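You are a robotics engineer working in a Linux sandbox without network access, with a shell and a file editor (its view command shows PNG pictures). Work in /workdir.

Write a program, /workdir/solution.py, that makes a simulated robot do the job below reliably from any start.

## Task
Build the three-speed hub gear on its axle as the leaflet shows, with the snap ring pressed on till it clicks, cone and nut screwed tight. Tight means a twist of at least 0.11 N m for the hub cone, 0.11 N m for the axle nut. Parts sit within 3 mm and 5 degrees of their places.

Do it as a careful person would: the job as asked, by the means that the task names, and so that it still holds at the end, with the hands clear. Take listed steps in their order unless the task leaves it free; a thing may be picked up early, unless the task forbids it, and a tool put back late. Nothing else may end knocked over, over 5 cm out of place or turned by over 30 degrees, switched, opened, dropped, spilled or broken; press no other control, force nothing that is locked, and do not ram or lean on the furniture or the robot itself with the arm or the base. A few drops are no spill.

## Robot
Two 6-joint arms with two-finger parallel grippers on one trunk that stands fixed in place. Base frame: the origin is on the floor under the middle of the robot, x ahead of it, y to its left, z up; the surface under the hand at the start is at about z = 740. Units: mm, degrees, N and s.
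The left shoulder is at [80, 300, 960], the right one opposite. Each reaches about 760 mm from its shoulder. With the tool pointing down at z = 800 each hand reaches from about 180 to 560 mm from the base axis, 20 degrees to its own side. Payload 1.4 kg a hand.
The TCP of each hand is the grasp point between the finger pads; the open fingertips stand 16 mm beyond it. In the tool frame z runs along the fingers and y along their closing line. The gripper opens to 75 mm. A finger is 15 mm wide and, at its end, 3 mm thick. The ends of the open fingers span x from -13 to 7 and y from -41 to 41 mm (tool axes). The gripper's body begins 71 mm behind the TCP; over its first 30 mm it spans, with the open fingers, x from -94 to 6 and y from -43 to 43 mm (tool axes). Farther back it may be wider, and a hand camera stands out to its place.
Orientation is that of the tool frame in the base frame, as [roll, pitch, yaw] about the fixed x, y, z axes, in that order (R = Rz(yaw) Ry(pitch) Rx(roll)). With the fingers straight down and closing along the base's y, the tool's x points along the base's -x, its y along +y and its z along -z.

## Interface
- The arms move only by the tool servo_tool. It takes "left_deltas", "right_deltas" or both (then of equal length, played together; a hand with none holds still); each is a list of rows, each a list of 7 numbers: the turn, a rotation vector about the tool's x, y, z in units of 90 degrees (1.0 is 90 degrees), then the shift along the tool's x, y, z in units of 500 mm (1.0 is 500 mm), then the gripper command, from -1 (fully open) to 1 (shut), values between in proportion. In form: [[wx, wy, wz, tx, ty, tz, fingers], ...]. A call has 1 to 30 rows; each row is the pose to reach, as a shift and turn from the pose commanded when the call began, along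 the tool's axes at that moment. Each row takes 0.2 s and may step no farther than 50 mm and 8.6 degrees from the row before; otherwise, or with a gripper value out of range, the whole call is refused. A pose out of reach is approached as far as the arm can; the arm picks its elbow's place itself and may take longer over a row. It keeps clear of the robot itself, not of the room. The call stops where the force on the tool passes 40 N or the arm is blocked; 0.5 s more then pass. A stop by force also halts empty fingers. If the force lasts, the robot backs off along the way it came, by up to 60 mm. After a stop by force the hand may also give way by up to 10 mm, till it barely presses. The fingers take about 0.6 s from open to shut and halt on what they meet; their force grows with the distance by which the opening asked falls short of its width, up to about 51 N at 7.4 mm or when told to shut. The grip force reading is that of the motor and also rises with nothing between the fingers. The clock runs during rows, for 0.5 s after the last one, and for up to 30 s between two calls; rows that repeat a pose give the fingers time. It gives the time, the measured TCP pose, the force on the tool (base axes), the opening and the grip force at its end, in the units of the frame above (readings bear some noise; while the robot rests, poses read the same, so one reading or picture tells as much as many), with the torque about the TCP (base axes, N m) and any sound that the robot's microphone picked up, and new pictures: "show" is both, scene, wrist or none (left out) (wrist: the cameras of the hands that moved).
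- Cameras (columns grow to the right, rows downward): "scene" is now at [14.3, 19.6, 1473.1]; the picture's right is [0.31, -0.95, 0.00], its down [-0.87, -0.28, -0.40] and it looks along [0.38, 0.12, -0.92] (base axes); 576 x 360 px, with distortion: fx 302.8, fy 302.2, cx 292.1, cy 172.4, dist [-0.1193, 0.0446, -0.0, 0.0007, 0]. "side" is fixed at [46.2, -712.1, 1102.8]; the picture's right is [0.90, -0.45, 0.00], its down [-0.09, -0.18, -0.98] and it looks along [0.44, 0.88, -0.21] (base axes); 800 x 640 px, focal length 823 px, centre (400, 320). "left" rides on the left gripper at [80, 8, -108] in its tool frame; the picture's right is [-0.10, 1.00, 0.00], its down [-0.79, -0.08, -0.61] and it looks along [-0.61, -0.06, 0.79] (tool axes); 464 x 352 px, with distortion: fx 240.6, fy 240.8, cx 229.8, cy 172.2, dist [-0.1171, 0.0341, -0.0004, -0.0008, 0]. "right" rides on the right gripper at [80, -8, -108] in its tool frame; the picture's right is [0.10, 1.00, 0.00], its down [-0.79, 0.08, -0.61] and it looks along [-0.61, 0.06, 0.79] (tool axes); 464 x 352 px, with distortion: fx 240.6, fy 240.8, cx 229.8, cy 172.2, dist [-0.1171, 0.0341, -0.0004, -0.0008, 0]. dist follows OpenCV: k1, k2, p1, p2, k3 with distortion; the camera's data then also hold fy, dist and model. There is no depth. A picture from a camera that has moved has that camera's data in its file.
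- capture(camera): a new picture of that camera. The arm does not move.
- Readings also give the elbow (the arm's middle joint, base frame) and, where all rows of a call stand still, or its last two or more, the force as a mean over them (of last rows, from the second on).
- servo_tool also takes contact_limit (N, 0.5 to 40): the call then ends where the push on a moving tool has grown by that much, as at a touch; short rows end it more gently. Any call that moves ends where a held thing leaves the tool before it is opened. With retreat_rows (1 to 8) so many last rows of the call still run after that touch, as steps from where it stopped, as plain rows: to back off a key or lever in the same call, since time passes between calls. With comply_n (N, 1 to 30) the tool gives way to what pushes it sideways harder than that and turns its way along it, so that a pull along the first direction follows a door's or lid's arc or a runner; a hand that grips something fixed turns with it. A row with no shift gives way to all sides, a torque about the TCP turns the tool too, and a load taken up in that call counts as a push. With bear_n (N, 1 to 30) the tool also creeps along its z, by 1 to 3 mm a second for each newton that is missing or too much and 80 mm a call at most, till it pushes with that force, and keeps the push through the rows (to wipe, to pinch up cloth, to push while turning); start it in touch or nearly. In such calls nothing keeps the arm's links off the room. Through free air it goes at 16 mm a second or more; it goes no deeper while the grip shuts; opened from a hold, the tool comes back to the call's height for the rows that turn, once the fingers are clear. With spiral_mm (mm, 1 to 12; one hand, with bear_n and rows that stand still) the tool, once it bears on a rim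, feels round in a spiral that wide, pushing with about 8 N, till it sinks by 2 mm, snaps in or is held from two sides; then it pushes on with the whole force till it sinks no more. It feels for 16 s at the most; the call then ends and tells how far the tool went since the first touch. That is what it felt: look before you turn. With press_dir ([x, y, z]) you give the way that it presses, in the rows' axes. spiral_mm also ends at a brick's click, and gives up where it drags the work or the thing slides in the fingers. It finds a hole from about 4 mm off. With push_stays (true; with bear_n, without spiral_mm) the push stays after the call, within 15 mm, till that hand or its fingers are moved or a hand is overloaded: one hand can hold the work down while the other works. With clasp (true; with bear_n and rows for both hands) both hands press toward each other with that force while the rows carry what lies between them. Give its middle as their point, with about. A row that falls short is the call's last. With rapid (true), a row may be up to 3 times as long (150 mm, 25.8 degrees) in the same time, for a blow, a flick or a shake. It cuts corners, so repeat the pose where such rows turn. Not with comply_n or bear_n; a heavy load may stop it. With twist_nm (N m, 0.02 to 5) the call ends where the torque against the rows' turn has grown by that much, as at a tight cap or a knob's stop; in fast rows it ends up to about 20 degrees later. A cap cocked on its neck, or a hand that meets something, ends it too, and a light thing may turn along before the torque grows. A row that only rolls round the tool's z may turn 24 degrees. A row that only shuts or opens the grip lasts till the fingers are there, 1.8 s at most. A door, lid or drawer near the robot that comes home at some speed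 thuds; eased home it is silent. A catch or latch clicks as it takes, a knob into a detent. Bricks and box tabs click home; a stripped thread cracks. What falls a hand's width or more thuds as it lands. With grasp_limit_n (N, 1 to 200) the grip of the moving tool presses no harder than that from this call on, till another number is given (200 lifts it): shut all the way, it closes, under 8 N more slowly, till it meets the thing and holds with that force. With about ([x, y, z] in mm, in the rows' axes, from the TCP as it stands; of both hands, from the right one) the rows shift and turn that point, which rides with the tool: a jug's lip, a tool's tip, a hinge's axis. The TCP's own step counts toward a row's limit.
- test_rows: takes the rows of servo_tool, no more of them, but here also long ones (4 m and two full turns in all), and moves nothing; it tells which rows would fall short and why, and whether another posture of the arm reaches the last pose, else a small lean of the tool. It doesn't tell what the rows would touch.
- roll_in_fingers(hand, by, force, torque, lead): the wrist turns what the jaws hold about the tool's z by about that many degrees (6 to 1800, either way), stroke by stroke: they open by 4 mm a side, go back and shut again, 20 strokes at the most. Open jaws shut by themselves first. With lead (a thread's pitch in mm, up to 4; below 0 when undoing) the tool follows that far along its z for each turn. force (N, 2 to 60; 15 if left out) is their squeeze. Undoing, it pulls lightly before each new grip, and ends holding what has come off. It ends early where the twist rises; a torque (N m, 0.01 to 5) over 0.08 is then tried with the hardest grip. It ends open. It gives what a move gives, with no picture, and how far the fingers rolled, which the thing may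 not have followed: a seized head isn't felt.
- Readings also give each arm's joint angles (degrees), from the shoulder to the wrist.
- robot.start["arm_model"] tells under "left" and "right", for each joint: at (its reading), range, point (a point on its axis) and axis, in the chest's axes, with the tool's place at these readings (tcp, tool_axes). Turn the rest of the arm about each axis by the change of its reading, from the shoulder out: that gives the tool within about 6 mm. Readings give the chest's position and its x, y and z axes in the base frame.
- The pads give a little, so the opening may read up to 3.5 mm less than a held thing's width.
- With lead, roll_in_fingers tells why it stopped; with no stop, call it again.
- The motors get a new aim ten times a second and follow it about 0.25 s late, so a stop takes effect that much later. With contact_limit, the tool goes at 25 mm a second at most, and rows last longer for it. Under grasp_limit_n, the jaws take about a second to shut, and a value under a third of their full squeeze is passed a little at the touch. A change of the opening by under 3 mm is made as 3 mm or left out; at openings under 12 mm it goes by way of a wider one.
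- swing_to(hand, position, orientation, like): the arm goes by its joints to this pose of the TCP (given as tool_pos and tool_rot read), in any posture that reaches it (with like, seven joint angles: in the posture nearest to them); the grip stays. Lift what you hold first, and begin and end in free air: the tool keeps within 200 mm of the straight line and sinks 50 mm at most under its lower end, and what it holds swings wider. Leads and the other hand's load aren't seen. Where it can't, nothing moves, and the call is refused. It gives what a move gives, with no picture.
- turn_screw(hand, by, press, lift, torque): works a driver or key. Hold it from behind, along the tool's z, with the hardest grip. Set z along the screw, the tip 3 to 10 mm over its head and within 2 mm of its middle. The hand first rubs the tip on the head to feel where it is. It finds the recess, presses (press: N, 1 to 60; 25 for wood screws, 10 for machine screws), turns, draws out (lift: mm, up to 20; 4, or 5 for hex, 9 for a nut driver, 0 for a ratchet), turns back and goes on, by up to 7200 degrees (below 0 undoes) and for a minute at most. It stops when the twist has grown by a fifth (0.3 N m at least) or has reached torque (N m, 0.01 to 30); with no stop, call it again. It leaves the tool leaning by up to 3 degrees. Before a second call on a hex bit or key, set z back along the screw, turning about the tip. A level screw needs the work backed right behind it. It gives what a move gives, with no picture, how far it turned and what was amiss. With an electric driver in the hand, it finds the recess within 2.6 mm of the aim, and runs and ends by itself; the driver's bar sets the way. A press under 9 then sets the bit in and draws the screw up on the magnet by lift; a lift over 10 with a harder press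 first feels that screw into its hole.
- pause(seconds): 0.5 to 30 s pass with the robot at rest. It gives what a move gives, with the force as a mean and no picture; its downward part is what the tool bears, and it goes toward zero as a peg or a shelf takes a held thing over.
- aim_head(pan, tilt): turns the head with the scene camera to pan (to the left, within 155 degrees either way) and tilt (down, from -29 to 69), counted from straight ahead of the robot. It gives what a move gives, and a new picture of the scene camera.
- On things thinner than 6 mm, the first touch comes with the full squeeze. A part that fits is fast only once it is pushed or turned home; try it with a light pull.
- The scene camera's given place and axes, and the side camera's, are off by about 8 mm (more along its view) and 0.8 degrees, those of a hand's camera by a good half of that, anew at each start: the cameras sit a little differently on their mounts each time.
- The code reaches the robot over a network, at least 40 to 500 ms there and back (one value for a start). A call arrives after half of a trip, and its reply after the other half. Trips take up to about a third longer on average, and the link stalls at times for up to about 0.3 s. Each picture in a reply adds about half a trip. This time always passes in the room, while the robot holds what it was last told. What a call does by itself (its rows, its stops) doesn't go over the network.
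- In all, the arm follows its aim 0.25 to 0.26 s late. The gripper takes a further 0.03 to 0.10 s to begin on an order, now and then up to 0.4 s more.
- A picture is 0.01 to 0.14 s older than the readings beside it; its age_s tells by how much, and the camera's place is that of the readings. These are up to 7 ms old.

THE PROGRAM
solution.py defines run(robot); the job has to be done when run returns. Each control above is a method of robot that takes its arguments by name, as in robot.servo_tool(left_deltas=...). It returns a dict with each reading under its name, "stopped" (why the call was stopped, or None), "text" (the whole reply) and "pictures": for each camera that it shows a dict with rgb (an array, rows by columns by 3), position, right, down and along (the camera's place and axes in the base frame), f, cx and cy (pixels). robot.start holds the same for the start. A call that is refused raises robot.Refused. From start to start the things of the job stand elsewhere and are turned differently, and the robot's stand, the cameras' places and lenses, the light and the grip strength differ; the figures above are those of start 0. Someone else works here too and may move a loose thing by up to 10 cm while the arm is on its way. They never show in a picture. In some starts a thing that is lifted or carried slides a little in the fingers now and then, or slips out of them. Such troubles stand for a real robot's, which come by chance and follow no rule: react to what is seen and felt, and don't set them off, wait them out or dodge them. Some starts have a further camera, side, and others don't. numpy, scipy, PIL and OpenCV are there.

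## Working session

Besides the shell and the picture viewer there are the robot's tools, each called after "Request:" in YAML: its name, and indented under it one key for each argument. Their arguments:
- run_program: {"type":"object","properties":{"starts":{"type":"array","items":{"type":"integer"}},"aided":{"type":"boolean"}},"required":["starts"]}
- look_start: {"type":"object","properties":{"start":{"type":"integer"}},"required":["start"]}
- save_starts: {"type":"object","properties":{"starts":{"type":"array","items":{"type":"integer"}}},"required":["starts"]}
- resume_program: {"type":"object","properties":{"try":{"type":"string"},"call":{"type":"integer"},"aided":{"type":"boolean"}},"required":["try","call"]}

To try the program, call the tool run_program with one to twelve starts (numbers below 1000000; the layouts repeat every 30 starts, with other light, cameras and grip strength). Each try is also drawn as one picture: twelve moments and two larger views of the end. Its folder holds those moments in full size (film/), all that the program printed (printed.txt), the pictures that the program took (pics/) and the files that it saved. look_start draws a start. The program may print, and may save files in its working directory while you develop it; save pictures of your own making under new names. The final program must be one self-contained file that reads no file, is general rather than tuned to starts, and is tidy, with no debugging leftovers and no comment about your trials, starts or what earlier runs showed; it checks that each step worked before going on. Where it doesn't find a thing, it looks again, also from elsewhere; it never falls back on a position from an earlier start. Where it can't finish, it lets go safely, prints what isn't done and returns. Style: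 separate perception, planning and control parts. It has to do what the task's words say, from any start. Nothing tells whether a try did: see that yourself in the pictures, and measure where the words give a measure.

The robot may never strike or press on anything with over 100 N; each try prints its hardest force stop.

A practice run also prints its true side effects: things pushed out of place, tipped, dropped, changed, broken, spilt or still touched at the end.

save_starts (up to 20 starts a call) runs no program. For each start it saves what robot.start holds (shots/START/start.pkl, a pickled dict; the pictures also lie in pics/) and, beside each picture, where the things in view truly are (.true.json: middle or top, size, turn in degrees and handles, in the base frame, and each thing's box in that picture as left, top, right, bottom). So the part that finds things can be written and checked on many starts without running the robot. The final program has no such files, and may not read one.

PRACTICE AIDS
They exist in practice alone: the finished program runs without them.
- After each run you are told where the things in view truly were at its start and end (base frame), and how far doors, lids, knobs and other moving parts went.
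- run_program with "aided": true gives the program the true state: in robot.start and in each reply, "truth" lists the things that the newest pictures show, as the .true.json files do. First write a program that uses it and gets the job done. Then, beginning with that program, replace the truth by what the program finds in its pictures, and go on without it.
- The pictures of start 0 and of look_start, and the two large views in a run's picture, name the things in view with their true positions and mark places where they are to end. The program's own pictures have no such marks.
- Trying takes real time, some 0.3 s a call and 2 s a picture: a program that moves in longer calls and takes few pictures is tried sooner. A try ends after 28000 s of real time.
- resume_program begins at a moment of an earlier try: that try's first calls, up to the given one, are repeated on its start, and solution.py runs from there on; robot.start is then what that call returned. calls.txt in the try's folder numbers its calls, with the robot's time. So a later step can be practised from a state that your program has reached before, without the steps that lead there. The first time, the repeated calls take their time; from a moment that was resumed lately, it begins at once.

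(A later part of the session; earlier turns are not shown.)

```bash
cd /workdir; cat /tmp/bash_jobs.1000/d8e30c561da8/rc 2>/dev/null; sort -n /tmp/o0 /tmp/o1 | cut -c1-250 | head -50; wc src/*
```

```text
0 [458.  80.] ['pinion:61'] ['d:pinion', 'd:pawl', 'd:pawl', 'd:pawl'] 148
1 [459.  80.] [] ['d:pawl'] 218
2 [408. -70.] [] ['d:pawl'] 180
3 [408. -70.] [] [] 93
4 [408.  29.] ['driver:69'] ['d:cage', 'd:pawl'] 186
5 [510. -20.] [] [] 79
6 [508.  29.] ['pinion:69'] ['d:pawl'] 90
7 [509. 130.] ['pinion:70'] ['d:spring', 'd:spring'] 226
    13     35    276 src/00_head.py
   122    414   3172 src/10_geometry.py
    83    506   4112 src/20_kinematics.py
   125    714   6039 src/30_shapes.py
    52    315   2683 src/32_models.py
   104    547   4601 src/34_parts.py
    45    242   2251 src/36_leaflet.py
   299   2028  16099 src/40_vision.py
    46    271   2199 src/42_colour.py
   129    725   6535 src/45_calibration.py
   119    692   5881 src/47_finding.py
   231   1488  12008 src/48_survey.py
   119    807   7180 src/49_gauging.py
   339   2302  18874 src/50_planning.py
   168    794   7637 src/60_arm.py
   442   2558  23547 src/70_handling.py
    57    184   2063 src/80_job.py
  2493  14622 125157 total
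```

```bash
cd /workdir; kill -- -$(cat /tmp/bash_jobs.1000/d8e30c561da8/pid); cat src/50_planning.py
```

```text
# ---------------------------------------------------------------------------
# Planning: grasps, clear ways and places to watch from
# ---------------------------------------------------------------------------

Grip = collections.namedtuple("Grip", "width tip pitch force")
Grip.__doc__ = "Width between the pads, height of the fingertips on the part, the pitch that suits best, and the squeeze."
GRIPS = {CAGE: Grip(47.2, 10, 47, 45), PIN: Grip(5, 19, 44, 35), PINION: Grip(14.8, 1.5, 36, 45),
         PLATE: Grip(44, 0, 36, 45), CLUTCH: Grip(15, 8, 28, 45), GEAR_RING: Grip(56, 24, 32, 50),
         SPRING: Grip(14, 8, 28, 45), PAWL: Grip(12, 8, 44, 40), BALL_RING: Grip(58, 8, 28, 50),
         DRIVER: Grip(35.2, 17, 28, 45), SPROCKET: Grip(58, -2, 20, 45), SNAP_RING: Grip(43.9, 1, 20, 45),
         RACE: Grip(23.6, 1.2, 24, 35), CONE: Grip(24.8, 4, 20, 45), NUT: Grip(17, 2.5, 20, 45)}
HOVER = 45.0
GAP_AT_AXLE = 0.5
STEEP, TIPPING, TIPPED = (20, 10, 30, 0, 40, -10, 48, -20, 55, -30), -34, 47


def grasp(part, azimuth, pitch):
    """The tool pose at which the fingertips pinch a part; one that lies is taken near its top if it is to be stood up."""
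    kind, R = part.kind, leaning(UP, azimuth, pitch)[:3, :3]
    point = part.pose[:3, 3] + UP * GRIPS[kind].tip
    if part.lying:
        point = part.middle + direction(azimuth) * kind.height / 10 * (pitch == TIPPING) - UP * min(LYING[kind] + 0.3, 5)
    share, tips = np.clip(0.5 + pitch / 60, 0.1, 0.9), FINGERTIP @ R.T
    return frame(point - np.r_[(share * tips[0] + (1 - share) * tips[1])[:2], tips[:, 2].min()], R)


def grasp_azimuths(part, pitch, anyhow=False):
    """The azimuths from which the fingers close squarely on a part; anyhow adds those at which it turns to suit them."""
    if part.lying:
        square = heading(part.pose[:3, 2]) + np.arange(0, 359.9, 360 if part.kind is PAWL and pitch == TIPPING else 180)
        return np.add.outer(square, (0, -15, 15, -28, 28) if anyhow else 0).ravel()
    if anyhow and part.kind is PAWL:
        return yaw_of(part.pose) + np.add.outer((0, 180), (90, 80, 100, 0, -18, 18, -35, 35)).ravel()
    step, phase = {PAWL: (180, 90), NUT: (60, 0), SPROCKET: (180 / 13, 7)}.get(part.kind, (12, -yaw_of(part.pose)))
    return yaw_of(part.pose) + phase + np.arange(0, 359.9, step)


def twist_in_grip(part, tool):
    """By how many degrees the closing fingers turn a part about the vertical."""
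    if part.lying:
        return wrap(azimuth_of(tool) - heading(part.pose[:3, 2]), 180)
    return wrap(azimuth_of(tool) - yaw_of(part.pose), 90) if part.kind is PAWL else 0.0


def hold_of(part, tool):
    """A part's pose in the tool frame once the fingers have shut on it."""
    hold = inv(tool) @ turned(part.pose, UP * twist_in_grip(part, tool), part.middle)
    return shifted(hold, (0, -apply(hold, UP * part.kind.height / 2)[1], 0))


def width_in(kind, hold):
    """The width of a held part between the pads."""
    return 5 if kind is PAWL and abs(hold[1, 1]) > 0.7 else GRIPS[kind].width


@functools.lru_cache(maxsize=None)
def hand_planes(opening):
    """The bounding planes of the hand's bodies, those of all but the fingers with an allowance."""
    solids = [planes + (0, 0, 0, -3 * (corners[:, 2].min() < -100)) for planes, corners in hand_shape(opening).solids]
    return np.concatenate(solids), np.cumsum([0] + [len(planes) for planes in solids[:-1]])


class Room:
    """The free space round one hand."""

    def __init__(self, bodies, points=()):
        self.points = np.concatenate([apply(pose, shape.cloud) for shape, pose in bodies] + list(points))
        self.tree = cKDTree(self.points)

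    def clearance(self, tool, opening, load=None):
        """About how far (up to 30 mm) the hand, and the load that it holds, keep from everything."""
        planes, starts = hand_planes(round(opening))
        near = self.points[self.tree.query_ball_point(apply(tool, (0, 0, -95)), 165)]
        gap = min(30, apply(tool, np.concatenate(hand_shape(round(opening)).hulls[6:]))[:, 2].min() - TABLE - 3)
        if len(near):
            near = apply(inv(tool), near)
            near = near[(np.abs(near[:, 1]) < 92) & (near[:, 2] < 47)]
            gap = np.maximum.reduceat(near @ planes[:, :3].T + planes[:, 3], starts, axis=1).min(initial=gap)
        if load is not None:
            gap = min(gap, self.tree.query(apply(tool, load), distance_upper_bound=30)[0].min())
        return gap


def arm_cloud(arm, joints=None):
    """Points on the hand and the forearm, grown a little."""
    frames = arm.chain.frames((arm.posture.joints if joints is None else joints) + arm.body.errors[:6])
    links = [a + np.outer(np.linspace(0, 1, 8), b - a) for a, b in zip(frames[1:4, :3, 3], frames[2:5, :3, 3])]
    around = np.r_[np.eye(3), -np.eye(3)] * 45
    hand = hand_shape(round(arm.opening / 25) * 25).cloud
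    outward = (hand - hand.mean(0)) / np.linalg.norm(hand - hand.mean(0), axis=1)[:, None]
    return np.r_[apply(frames[6], hand + 10 * outward), (np.concatenate(links)[:, None] + around).reshape(-1, 3)]


Way = collections.namedtuple("Way", "arm pick place opening")


class Planner:
    """Chooses how to take a part and how to bring it to its place."""

    def __init__(self, bench, arms):
        self.bench, self.arms = bench, arms

    def room(self, without=(), other=None):
        return Room([(PEDESTAL, np.eye(4))] + self.bench.bodies(without),
                    [self.bench.clutter] + ([] if other is None else [arm_cloud(other)]))

    @staticmethod
    def reaches(arm, tool, margin=4):
        joints = arm.body.joints(tool)
        return arm.chain.margin(joints) > margin and joints[2] > 2.5 * margin + 5

    def leeway(self, arm, room, tool, opening, rise):
        """How far the hand keeps from everything as it comes straight down to the pose from so high above it."""
        if not all(self.reaches(arm, raised(tool, height)) for height in (0, rise)):
            return -np.inf
        return min(room.clearance(raised(tool, height), opening) - 0.04 * height for height in (0, 8, 18, 30, rise))

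    @staticmethod
    def askew(arm, tool):
        """By how many degrees the hand points away from straight out."""
        return wrap(azimuth_of(tool) - heading(tool[:3, 3] - arm.chain.base))

    def picks(self, part, pitches, anyhow=False):
        """All grasps on a part that an arm reaches, each with its cost."""
        for arm, pitch in itertools.product(self.arms, pitches):
            for tool in (grasp(part, azimuth, pitch) for azimuth in grasp_azimuths(part, pitch, anyhow)):
                if abs(self.askew(arm, tool)) < (105 if anyhow else 75) and self.reaches(arm, tool):
                    yield abs(pitch - pitches[0]) + 0.12 * abs(self.askew(arm, tool)) + abs(twist_in_grip(part, tool)), arm, tool

    def placings(self, arm, site, hold):
        """The tool poses that seat a held part, each with its cost, the handiest first."""
        found = []
        for yaw in np.arange(0, 359.9, site.step.period or 8):
            seat = site.seat(yaw)
            tool = seat @ inv(hold)
            askew, aside = abs(self.askew(arm, tool)), site.eccentric * abs(wrap(azimuth_of(tool) - heading(self.bench.axle - seat[:3, 3])))
            if askew < 46 and aside < 21:
                found.append((0.2 * askew + 0.3 * aside + 0.04 * max(0, norm((seat[:3, 3] - arm.chain.base)[:2]) - 480), tool))
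        return sorted(found, key=lambda one: one[0])

    def seats(self, arm, room, step, tool):
        """Whether the hand can bring the part of a step down to the tool pose."""
        rise = max(step.entries) - step.height + 10
        return self.leeway(arm, room, tool, loose_for(step.kind), rise) > GAP_AT_AXLE

    def placing(self, arm, room, site, hold):
        return next((tool for _, tool in self.placings(arm, site, hold) if self.seats(arm, room, site.step, tool)), None)

    def presented(self, arm, site):
        """The site as it will be once its carrier is turned to face the arm."""
        if not site.eccentric:
            return site
        axle, carrier = self.bench.axle, site.carrier
        turn = heading(arm.chain.base - axle) - heading(site.seat()[:3, 3] - axle)
        return site._replace(carrier=Part(carrier.kind, turned(carrier.pose, UP * turn, axle)))

    def way(self, part, site, without=()):
        """The handiest grasp that takes the part from where it stands to the site."""
        root = site.movable[:1] * site.eccentric
        room, options = self.room([part, *without, *(self.bench.riders(root[0]) if root else ())]), []
        for cost, arm, pick in self.picks(part, pitches_for(part.kind)):
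            options += [(cost + more, arm, pick, place) for more, place in self.placings(arm, self.presented(arm, site), inv(pick) @ part.pose)[:1]]
        for _, arm, pick, place in sorted(options, key=lambda option: option[0]):
            if self.leeway(arm, room, pick, wide_for(part.kind), HOVER) > 5 and self.seats(arm, room, site.step, place):
                return Way(arm, pick, place, wide_for(part.kind))
        return None

    def set_downs(self, arm, part, hold, pitch):
        """The tool poses of a pitch that put a held part on a bare spot, the handiest first, and its poses there."""
        room, axle, bare = self.room([part]), self.bench.axle, self.bench.bare
        gaps = room.tree.query(np.c_[bare, np.full(len(bare), TABLE + 8)])[0] - part.kind.radius
        reaches = np.array([np.linalg.norm(bare - one.chain.base[:2], axis=1) for one in self.arms])
        costs = np.abs(reaches.min(0) - 420) + 0.4 * np.linalg.norm(bare - axle[:2], axis=1) - 3 * np.minimum(gaps, 60)
        spots = bare[[i for i in np.argsort(costs) if gaps[i] > 28]]
        while len(spots):
            spot, spots = spots[0], spots[np.linalg.norm(spots - spots[0], axis=1) > 50]
            for askew in 0, -30, 30, -60, 60, -90, 90:
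                tool = leaning((0, 0, 0), heading(spot - arm.chain.base[:2]) + askew, pitch)
                corners = apply(tool @ hold, np.concatenate(part.kind.shape.hulls))
                tool = shifted(tool, np.r_[spot - corners.mean(0)[:2], TABLE - corners[:, 2].min()])
                if self.leeway(arm, room, tool, wide_for(part.kind), HOVER) > 3:
                    yield tool, Part(part.kind, settled(part.kind, tool @ hold))

    def safe_picks(self, part, pitches, room):
        """The grasps on a part that keep clear of everything else, the safest first."""
        options = []
        for cost, arm, pick in self.picks(part, pitches, anyhow=True):
            for opening in wide_for(part.kind), wide_for(part.kind) - 6:
                leeway = self.leeway(arm, room, pick, opening, HOVER)
                if leeway > 0:
                    options.append((0.15 * cost - min(leeway, 8) - opening / 3, Way(arm, pick, None, opening)))
        return [way for _, way in sorted(options, key=lambda option: option[0])]

    def detour(self, part, site=None):
        """A way to a bare spot, if possible one from which the part can go on to the site or be stood up."""
        def ready(moved):
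            if moved.lying:
                return any(abs(twist_in_grip(moved, way.pick)) < 1 for way in self.safe_picks(moved, [TIPPING], room))
            return self.way(moved, site, [part]) if site else self.safe_picks(moved, STEEP[:1], self.later_room(part))

        room, fallback = self.room([part]), None
        for pitches in ([TIPPING], STEEP)[not part.lying:]:
            ways = self.safe_picks(part, pitches, room)
            for way in ways[:2] + ways[2::len(ways) // 3 + 1]:
                pitch = pitch_of(way.pick) if pitches is STEEP else TIPPED
                for place, moved in itertools.islice(self.set_downs(way.arm, part, hold_of(part, way.pick), pitch), 50):
                    if ready(moved):
                        return way._replace(place=place)
                    fallback = fallback or way._replace(place=place)
        if fallback is None:
            raise Setback(f"there is no way to take the {part.kind.name}")
        return fallback

    def later_room(self, part):
        """The room round a part as it will be when its turn has come."""
        earlier = list(itertools.takewhile(lambda step: step.kind is not part.kind, LEAFLET))
        stack = [(step.kind.shape, upright((*self.bench.axle[:2], TABLE + step.height))) for step in earlier]
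        gone = [one for one in self.bench.loose + self.bench.on_tray if any(step.kind is one.kind for step in earlier)]
        return Room([(PEDESTAL, np.eye(4))] + self.bench.bodies([part, *gone]) + stack, [self.bench.clutter])

    def endangered(self):
        """A loose part that can be taken now, but not once the stack has grown."""
        for part in self.bench.loose:
            if (norm((part.middle - self.bench.axle)[:2]) < 170 and not self.safe_picks(part, STEEP, self.later_room(part))
                    and self.safe_picks(part, STEEP, self.room([part]))):
                return part
        return None

    def by_nearness(self):
        return sorted(self.arms, key=lambda arm: norm((arm.chain.base - self.bench.axle)[:2]))

    def on_axle(self, part, azimuth, pitch):
        """The tool pose that holds a part squarely on the axle."""
        return grasp(Part(part.kind, upright((*self.bench.axle[:2], part.pose[2, 3]))), azimuth, pitch)

    def stroke(self, arms, part, widest, spans):
        """An arm, a pitch and the bearings between which it can turn a part on the axle, by the first of the spans that fits."""
        room = self.room([part])

        @functools.lru_cache(maxsize=None)
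        def ends(arm, pitch):
            def free(azimuth):
                return self.leeway(arm, room, self.on_axle(part, azimuth, pitch), wide_for(part.kind), 30) > GAP_AT_AXLE

            ahead = heading(self.bench.axle - arm.chain.base)
            return [[np.nan, *itertools.takewhile(free, ahead + side * np.arange(0, widest + 1, 5))][-1] for side in (-1, 1)]

        for span, arm, pitch in itertools.product(spans, arms, pitches_for(part.kind)):
            low, high = ends(arm, pitch)
            if high - low >= span - 1:
                return arm, pitch, low, high
        raise Setback(f"no hand can turn the {part.kind.name}")

    def vantage(self, arm, joints):
        """The swivel (in joint readings) to a place beside a hovering hand, from where its camera gains depth."""
        room = self.room(other=arm.other)
        step = np.eye(6)[0] * np.degrees(10 / norm((arm.body.tool_at(joints)[:3, 3] - arm.chain.base)[:2]))

        def free(side):
            steps = (joints + side * k * step for k in range(1, 10))
            return len(list(itertools.takewhile(lambda q: room.clearance(arm.body.tool_at(q), 60) > 8, steps)))

        near = np.sign(arm.aim[0] - joints[0])
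        side = max((near, -near), key=free)
        return side * free(side) * step

    def lifted(self, arm, joints):
        """Joint readings for a pose high above this one, drawn in as far as need be."""
        tool = arm.body.tool_at(joints)
        inward = -direction(heading(tool[:3, 3] - arm.chain.base))
        for back, steeper in sorted(itertools.product(range(-120, 241, 30), range(-30, 31, 10)), key=lambda x: abs(x[0]) + 3 * abs(x[1])):
            high = shifted(turned(tool, np.cross(UP, inward) * steeper, tool[:3, 3]), inward * back + UP * max(0, TABLE + 225 - tool[2, 3]))
            if self.reaches(arm, high):
                return arm.body.joints(high)
        return joints

    def route(self, arm, goal, load=None):
        """Joint readings through which the arm swings to the goal clear of everything."""
        room, start = self.room([arm.load], arm.other), arm.aim

        def gap(joints):
            return room.clearance(arm.body.tool_at(joints), arm.opening, load)

        def worst(stops):
            """The least gap on the way; near the ends, where the hand has to be close to things, gaps count for more."""
            least = 20
            for a, b in zip(stops, stops[1:]):
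                for q in np.linspace(a, b, math.ceil(np.abs(b - a).max() / 1.5) + 2)[1:-1]:
                    due = min(20, *(free + 0.5 * np.abs(q - end).max() for end, free in ends))
                    least = min(least, gap(q) + 20 - due)
                    if least < 10:
                        return least
            return least

        ends = [(start, gap(start) - 3), (goal, gap(goal) - 3)]
        up, over = self.lifted(arm, start), self.lifted(arm, goal)
        back = [np.r_[q[0], arm.rest[1:]] for q in (start, goal)]
        best = 10, None
        for vias in [], [up], [over], [up, over], [up, *back, over], [*back, over], [up, *back], back:
            best = max(best, (worst([start, *vias, goal]), [*vias, goal]), key=lambda one: one[0])
            if best[0] >= 20:
                break
        if best[1] is None:
            raise Setback(f"the {arm.side} arm has no clear way")
        return best[1]

    def lookout(self, arm, tools, points):
        """Joint readings from which the idle arm sees the points well while the other hand works at the tool poses."""
        busy = [arm_cloud(arm.other, arm.other.body.joints(tool)) for tool in tools]
        room, target, options = Room([(PEDESTAL, np.eye(4))] + self.bench.bodies(), [self.bench.clutter] + busy), np.mean(points, 0), []
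        ahead, working = heading(target - arm.chain.base), azimuth_of(tools[-1])
        for distance, swing, aside, down in itertools.product((190, 210, 230, 255, 285, 330, 420), range(-60, 61, 15), (-30, 0, 30), (22, 32)):
            across = abs(math.sin(math.radians(ahead + swing - working)))
            tool = leaning(target, ahead + swing + aside, 52.3 - down + (8 if aside else 20))
            eye = target - distance * (direction(ahead + swing) * math.cos(math.radians(down)) - UP * math.sin(math.radians(down)))
            options.append((min(across, 0.9) / (distance + 60) * (1 + abs(aside) / 200 + down / 400), shifted(tool, eye - (tool @ arm.body.mount)[:3, 3])))
        for _, tool in sorted(options, key=lambda option: -option[0]):
            if self.reaches(arm, tool) and room.clearance(tool, 0) > 20:
                eye = (tool @ arm.body.mount)[:3, 3]
                if not hand_shape(0, False).hides(apply(inv(tool), points), apply(inv(tool), eye), 3).any():
                    return arm.body.joints(tool)
        raise Setback("there is no place to watch from")


def pitches_for(kind):
    best = GRIPS[kind].pitch
    return [best + change for change in (0, 3, -3, 6, -6, 10, -10, 14, 18, 22) if best + change <= 52]


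def loose_for(kind):
    """The opening that lets a part go."""
    return max(13, GRIPS[kind].width + 7)


def wide_for(kind):
    """The opening with which the fingers come down round a part."""
    return min(Arm.WIDE, GRIPS[kind].width + 16)
```

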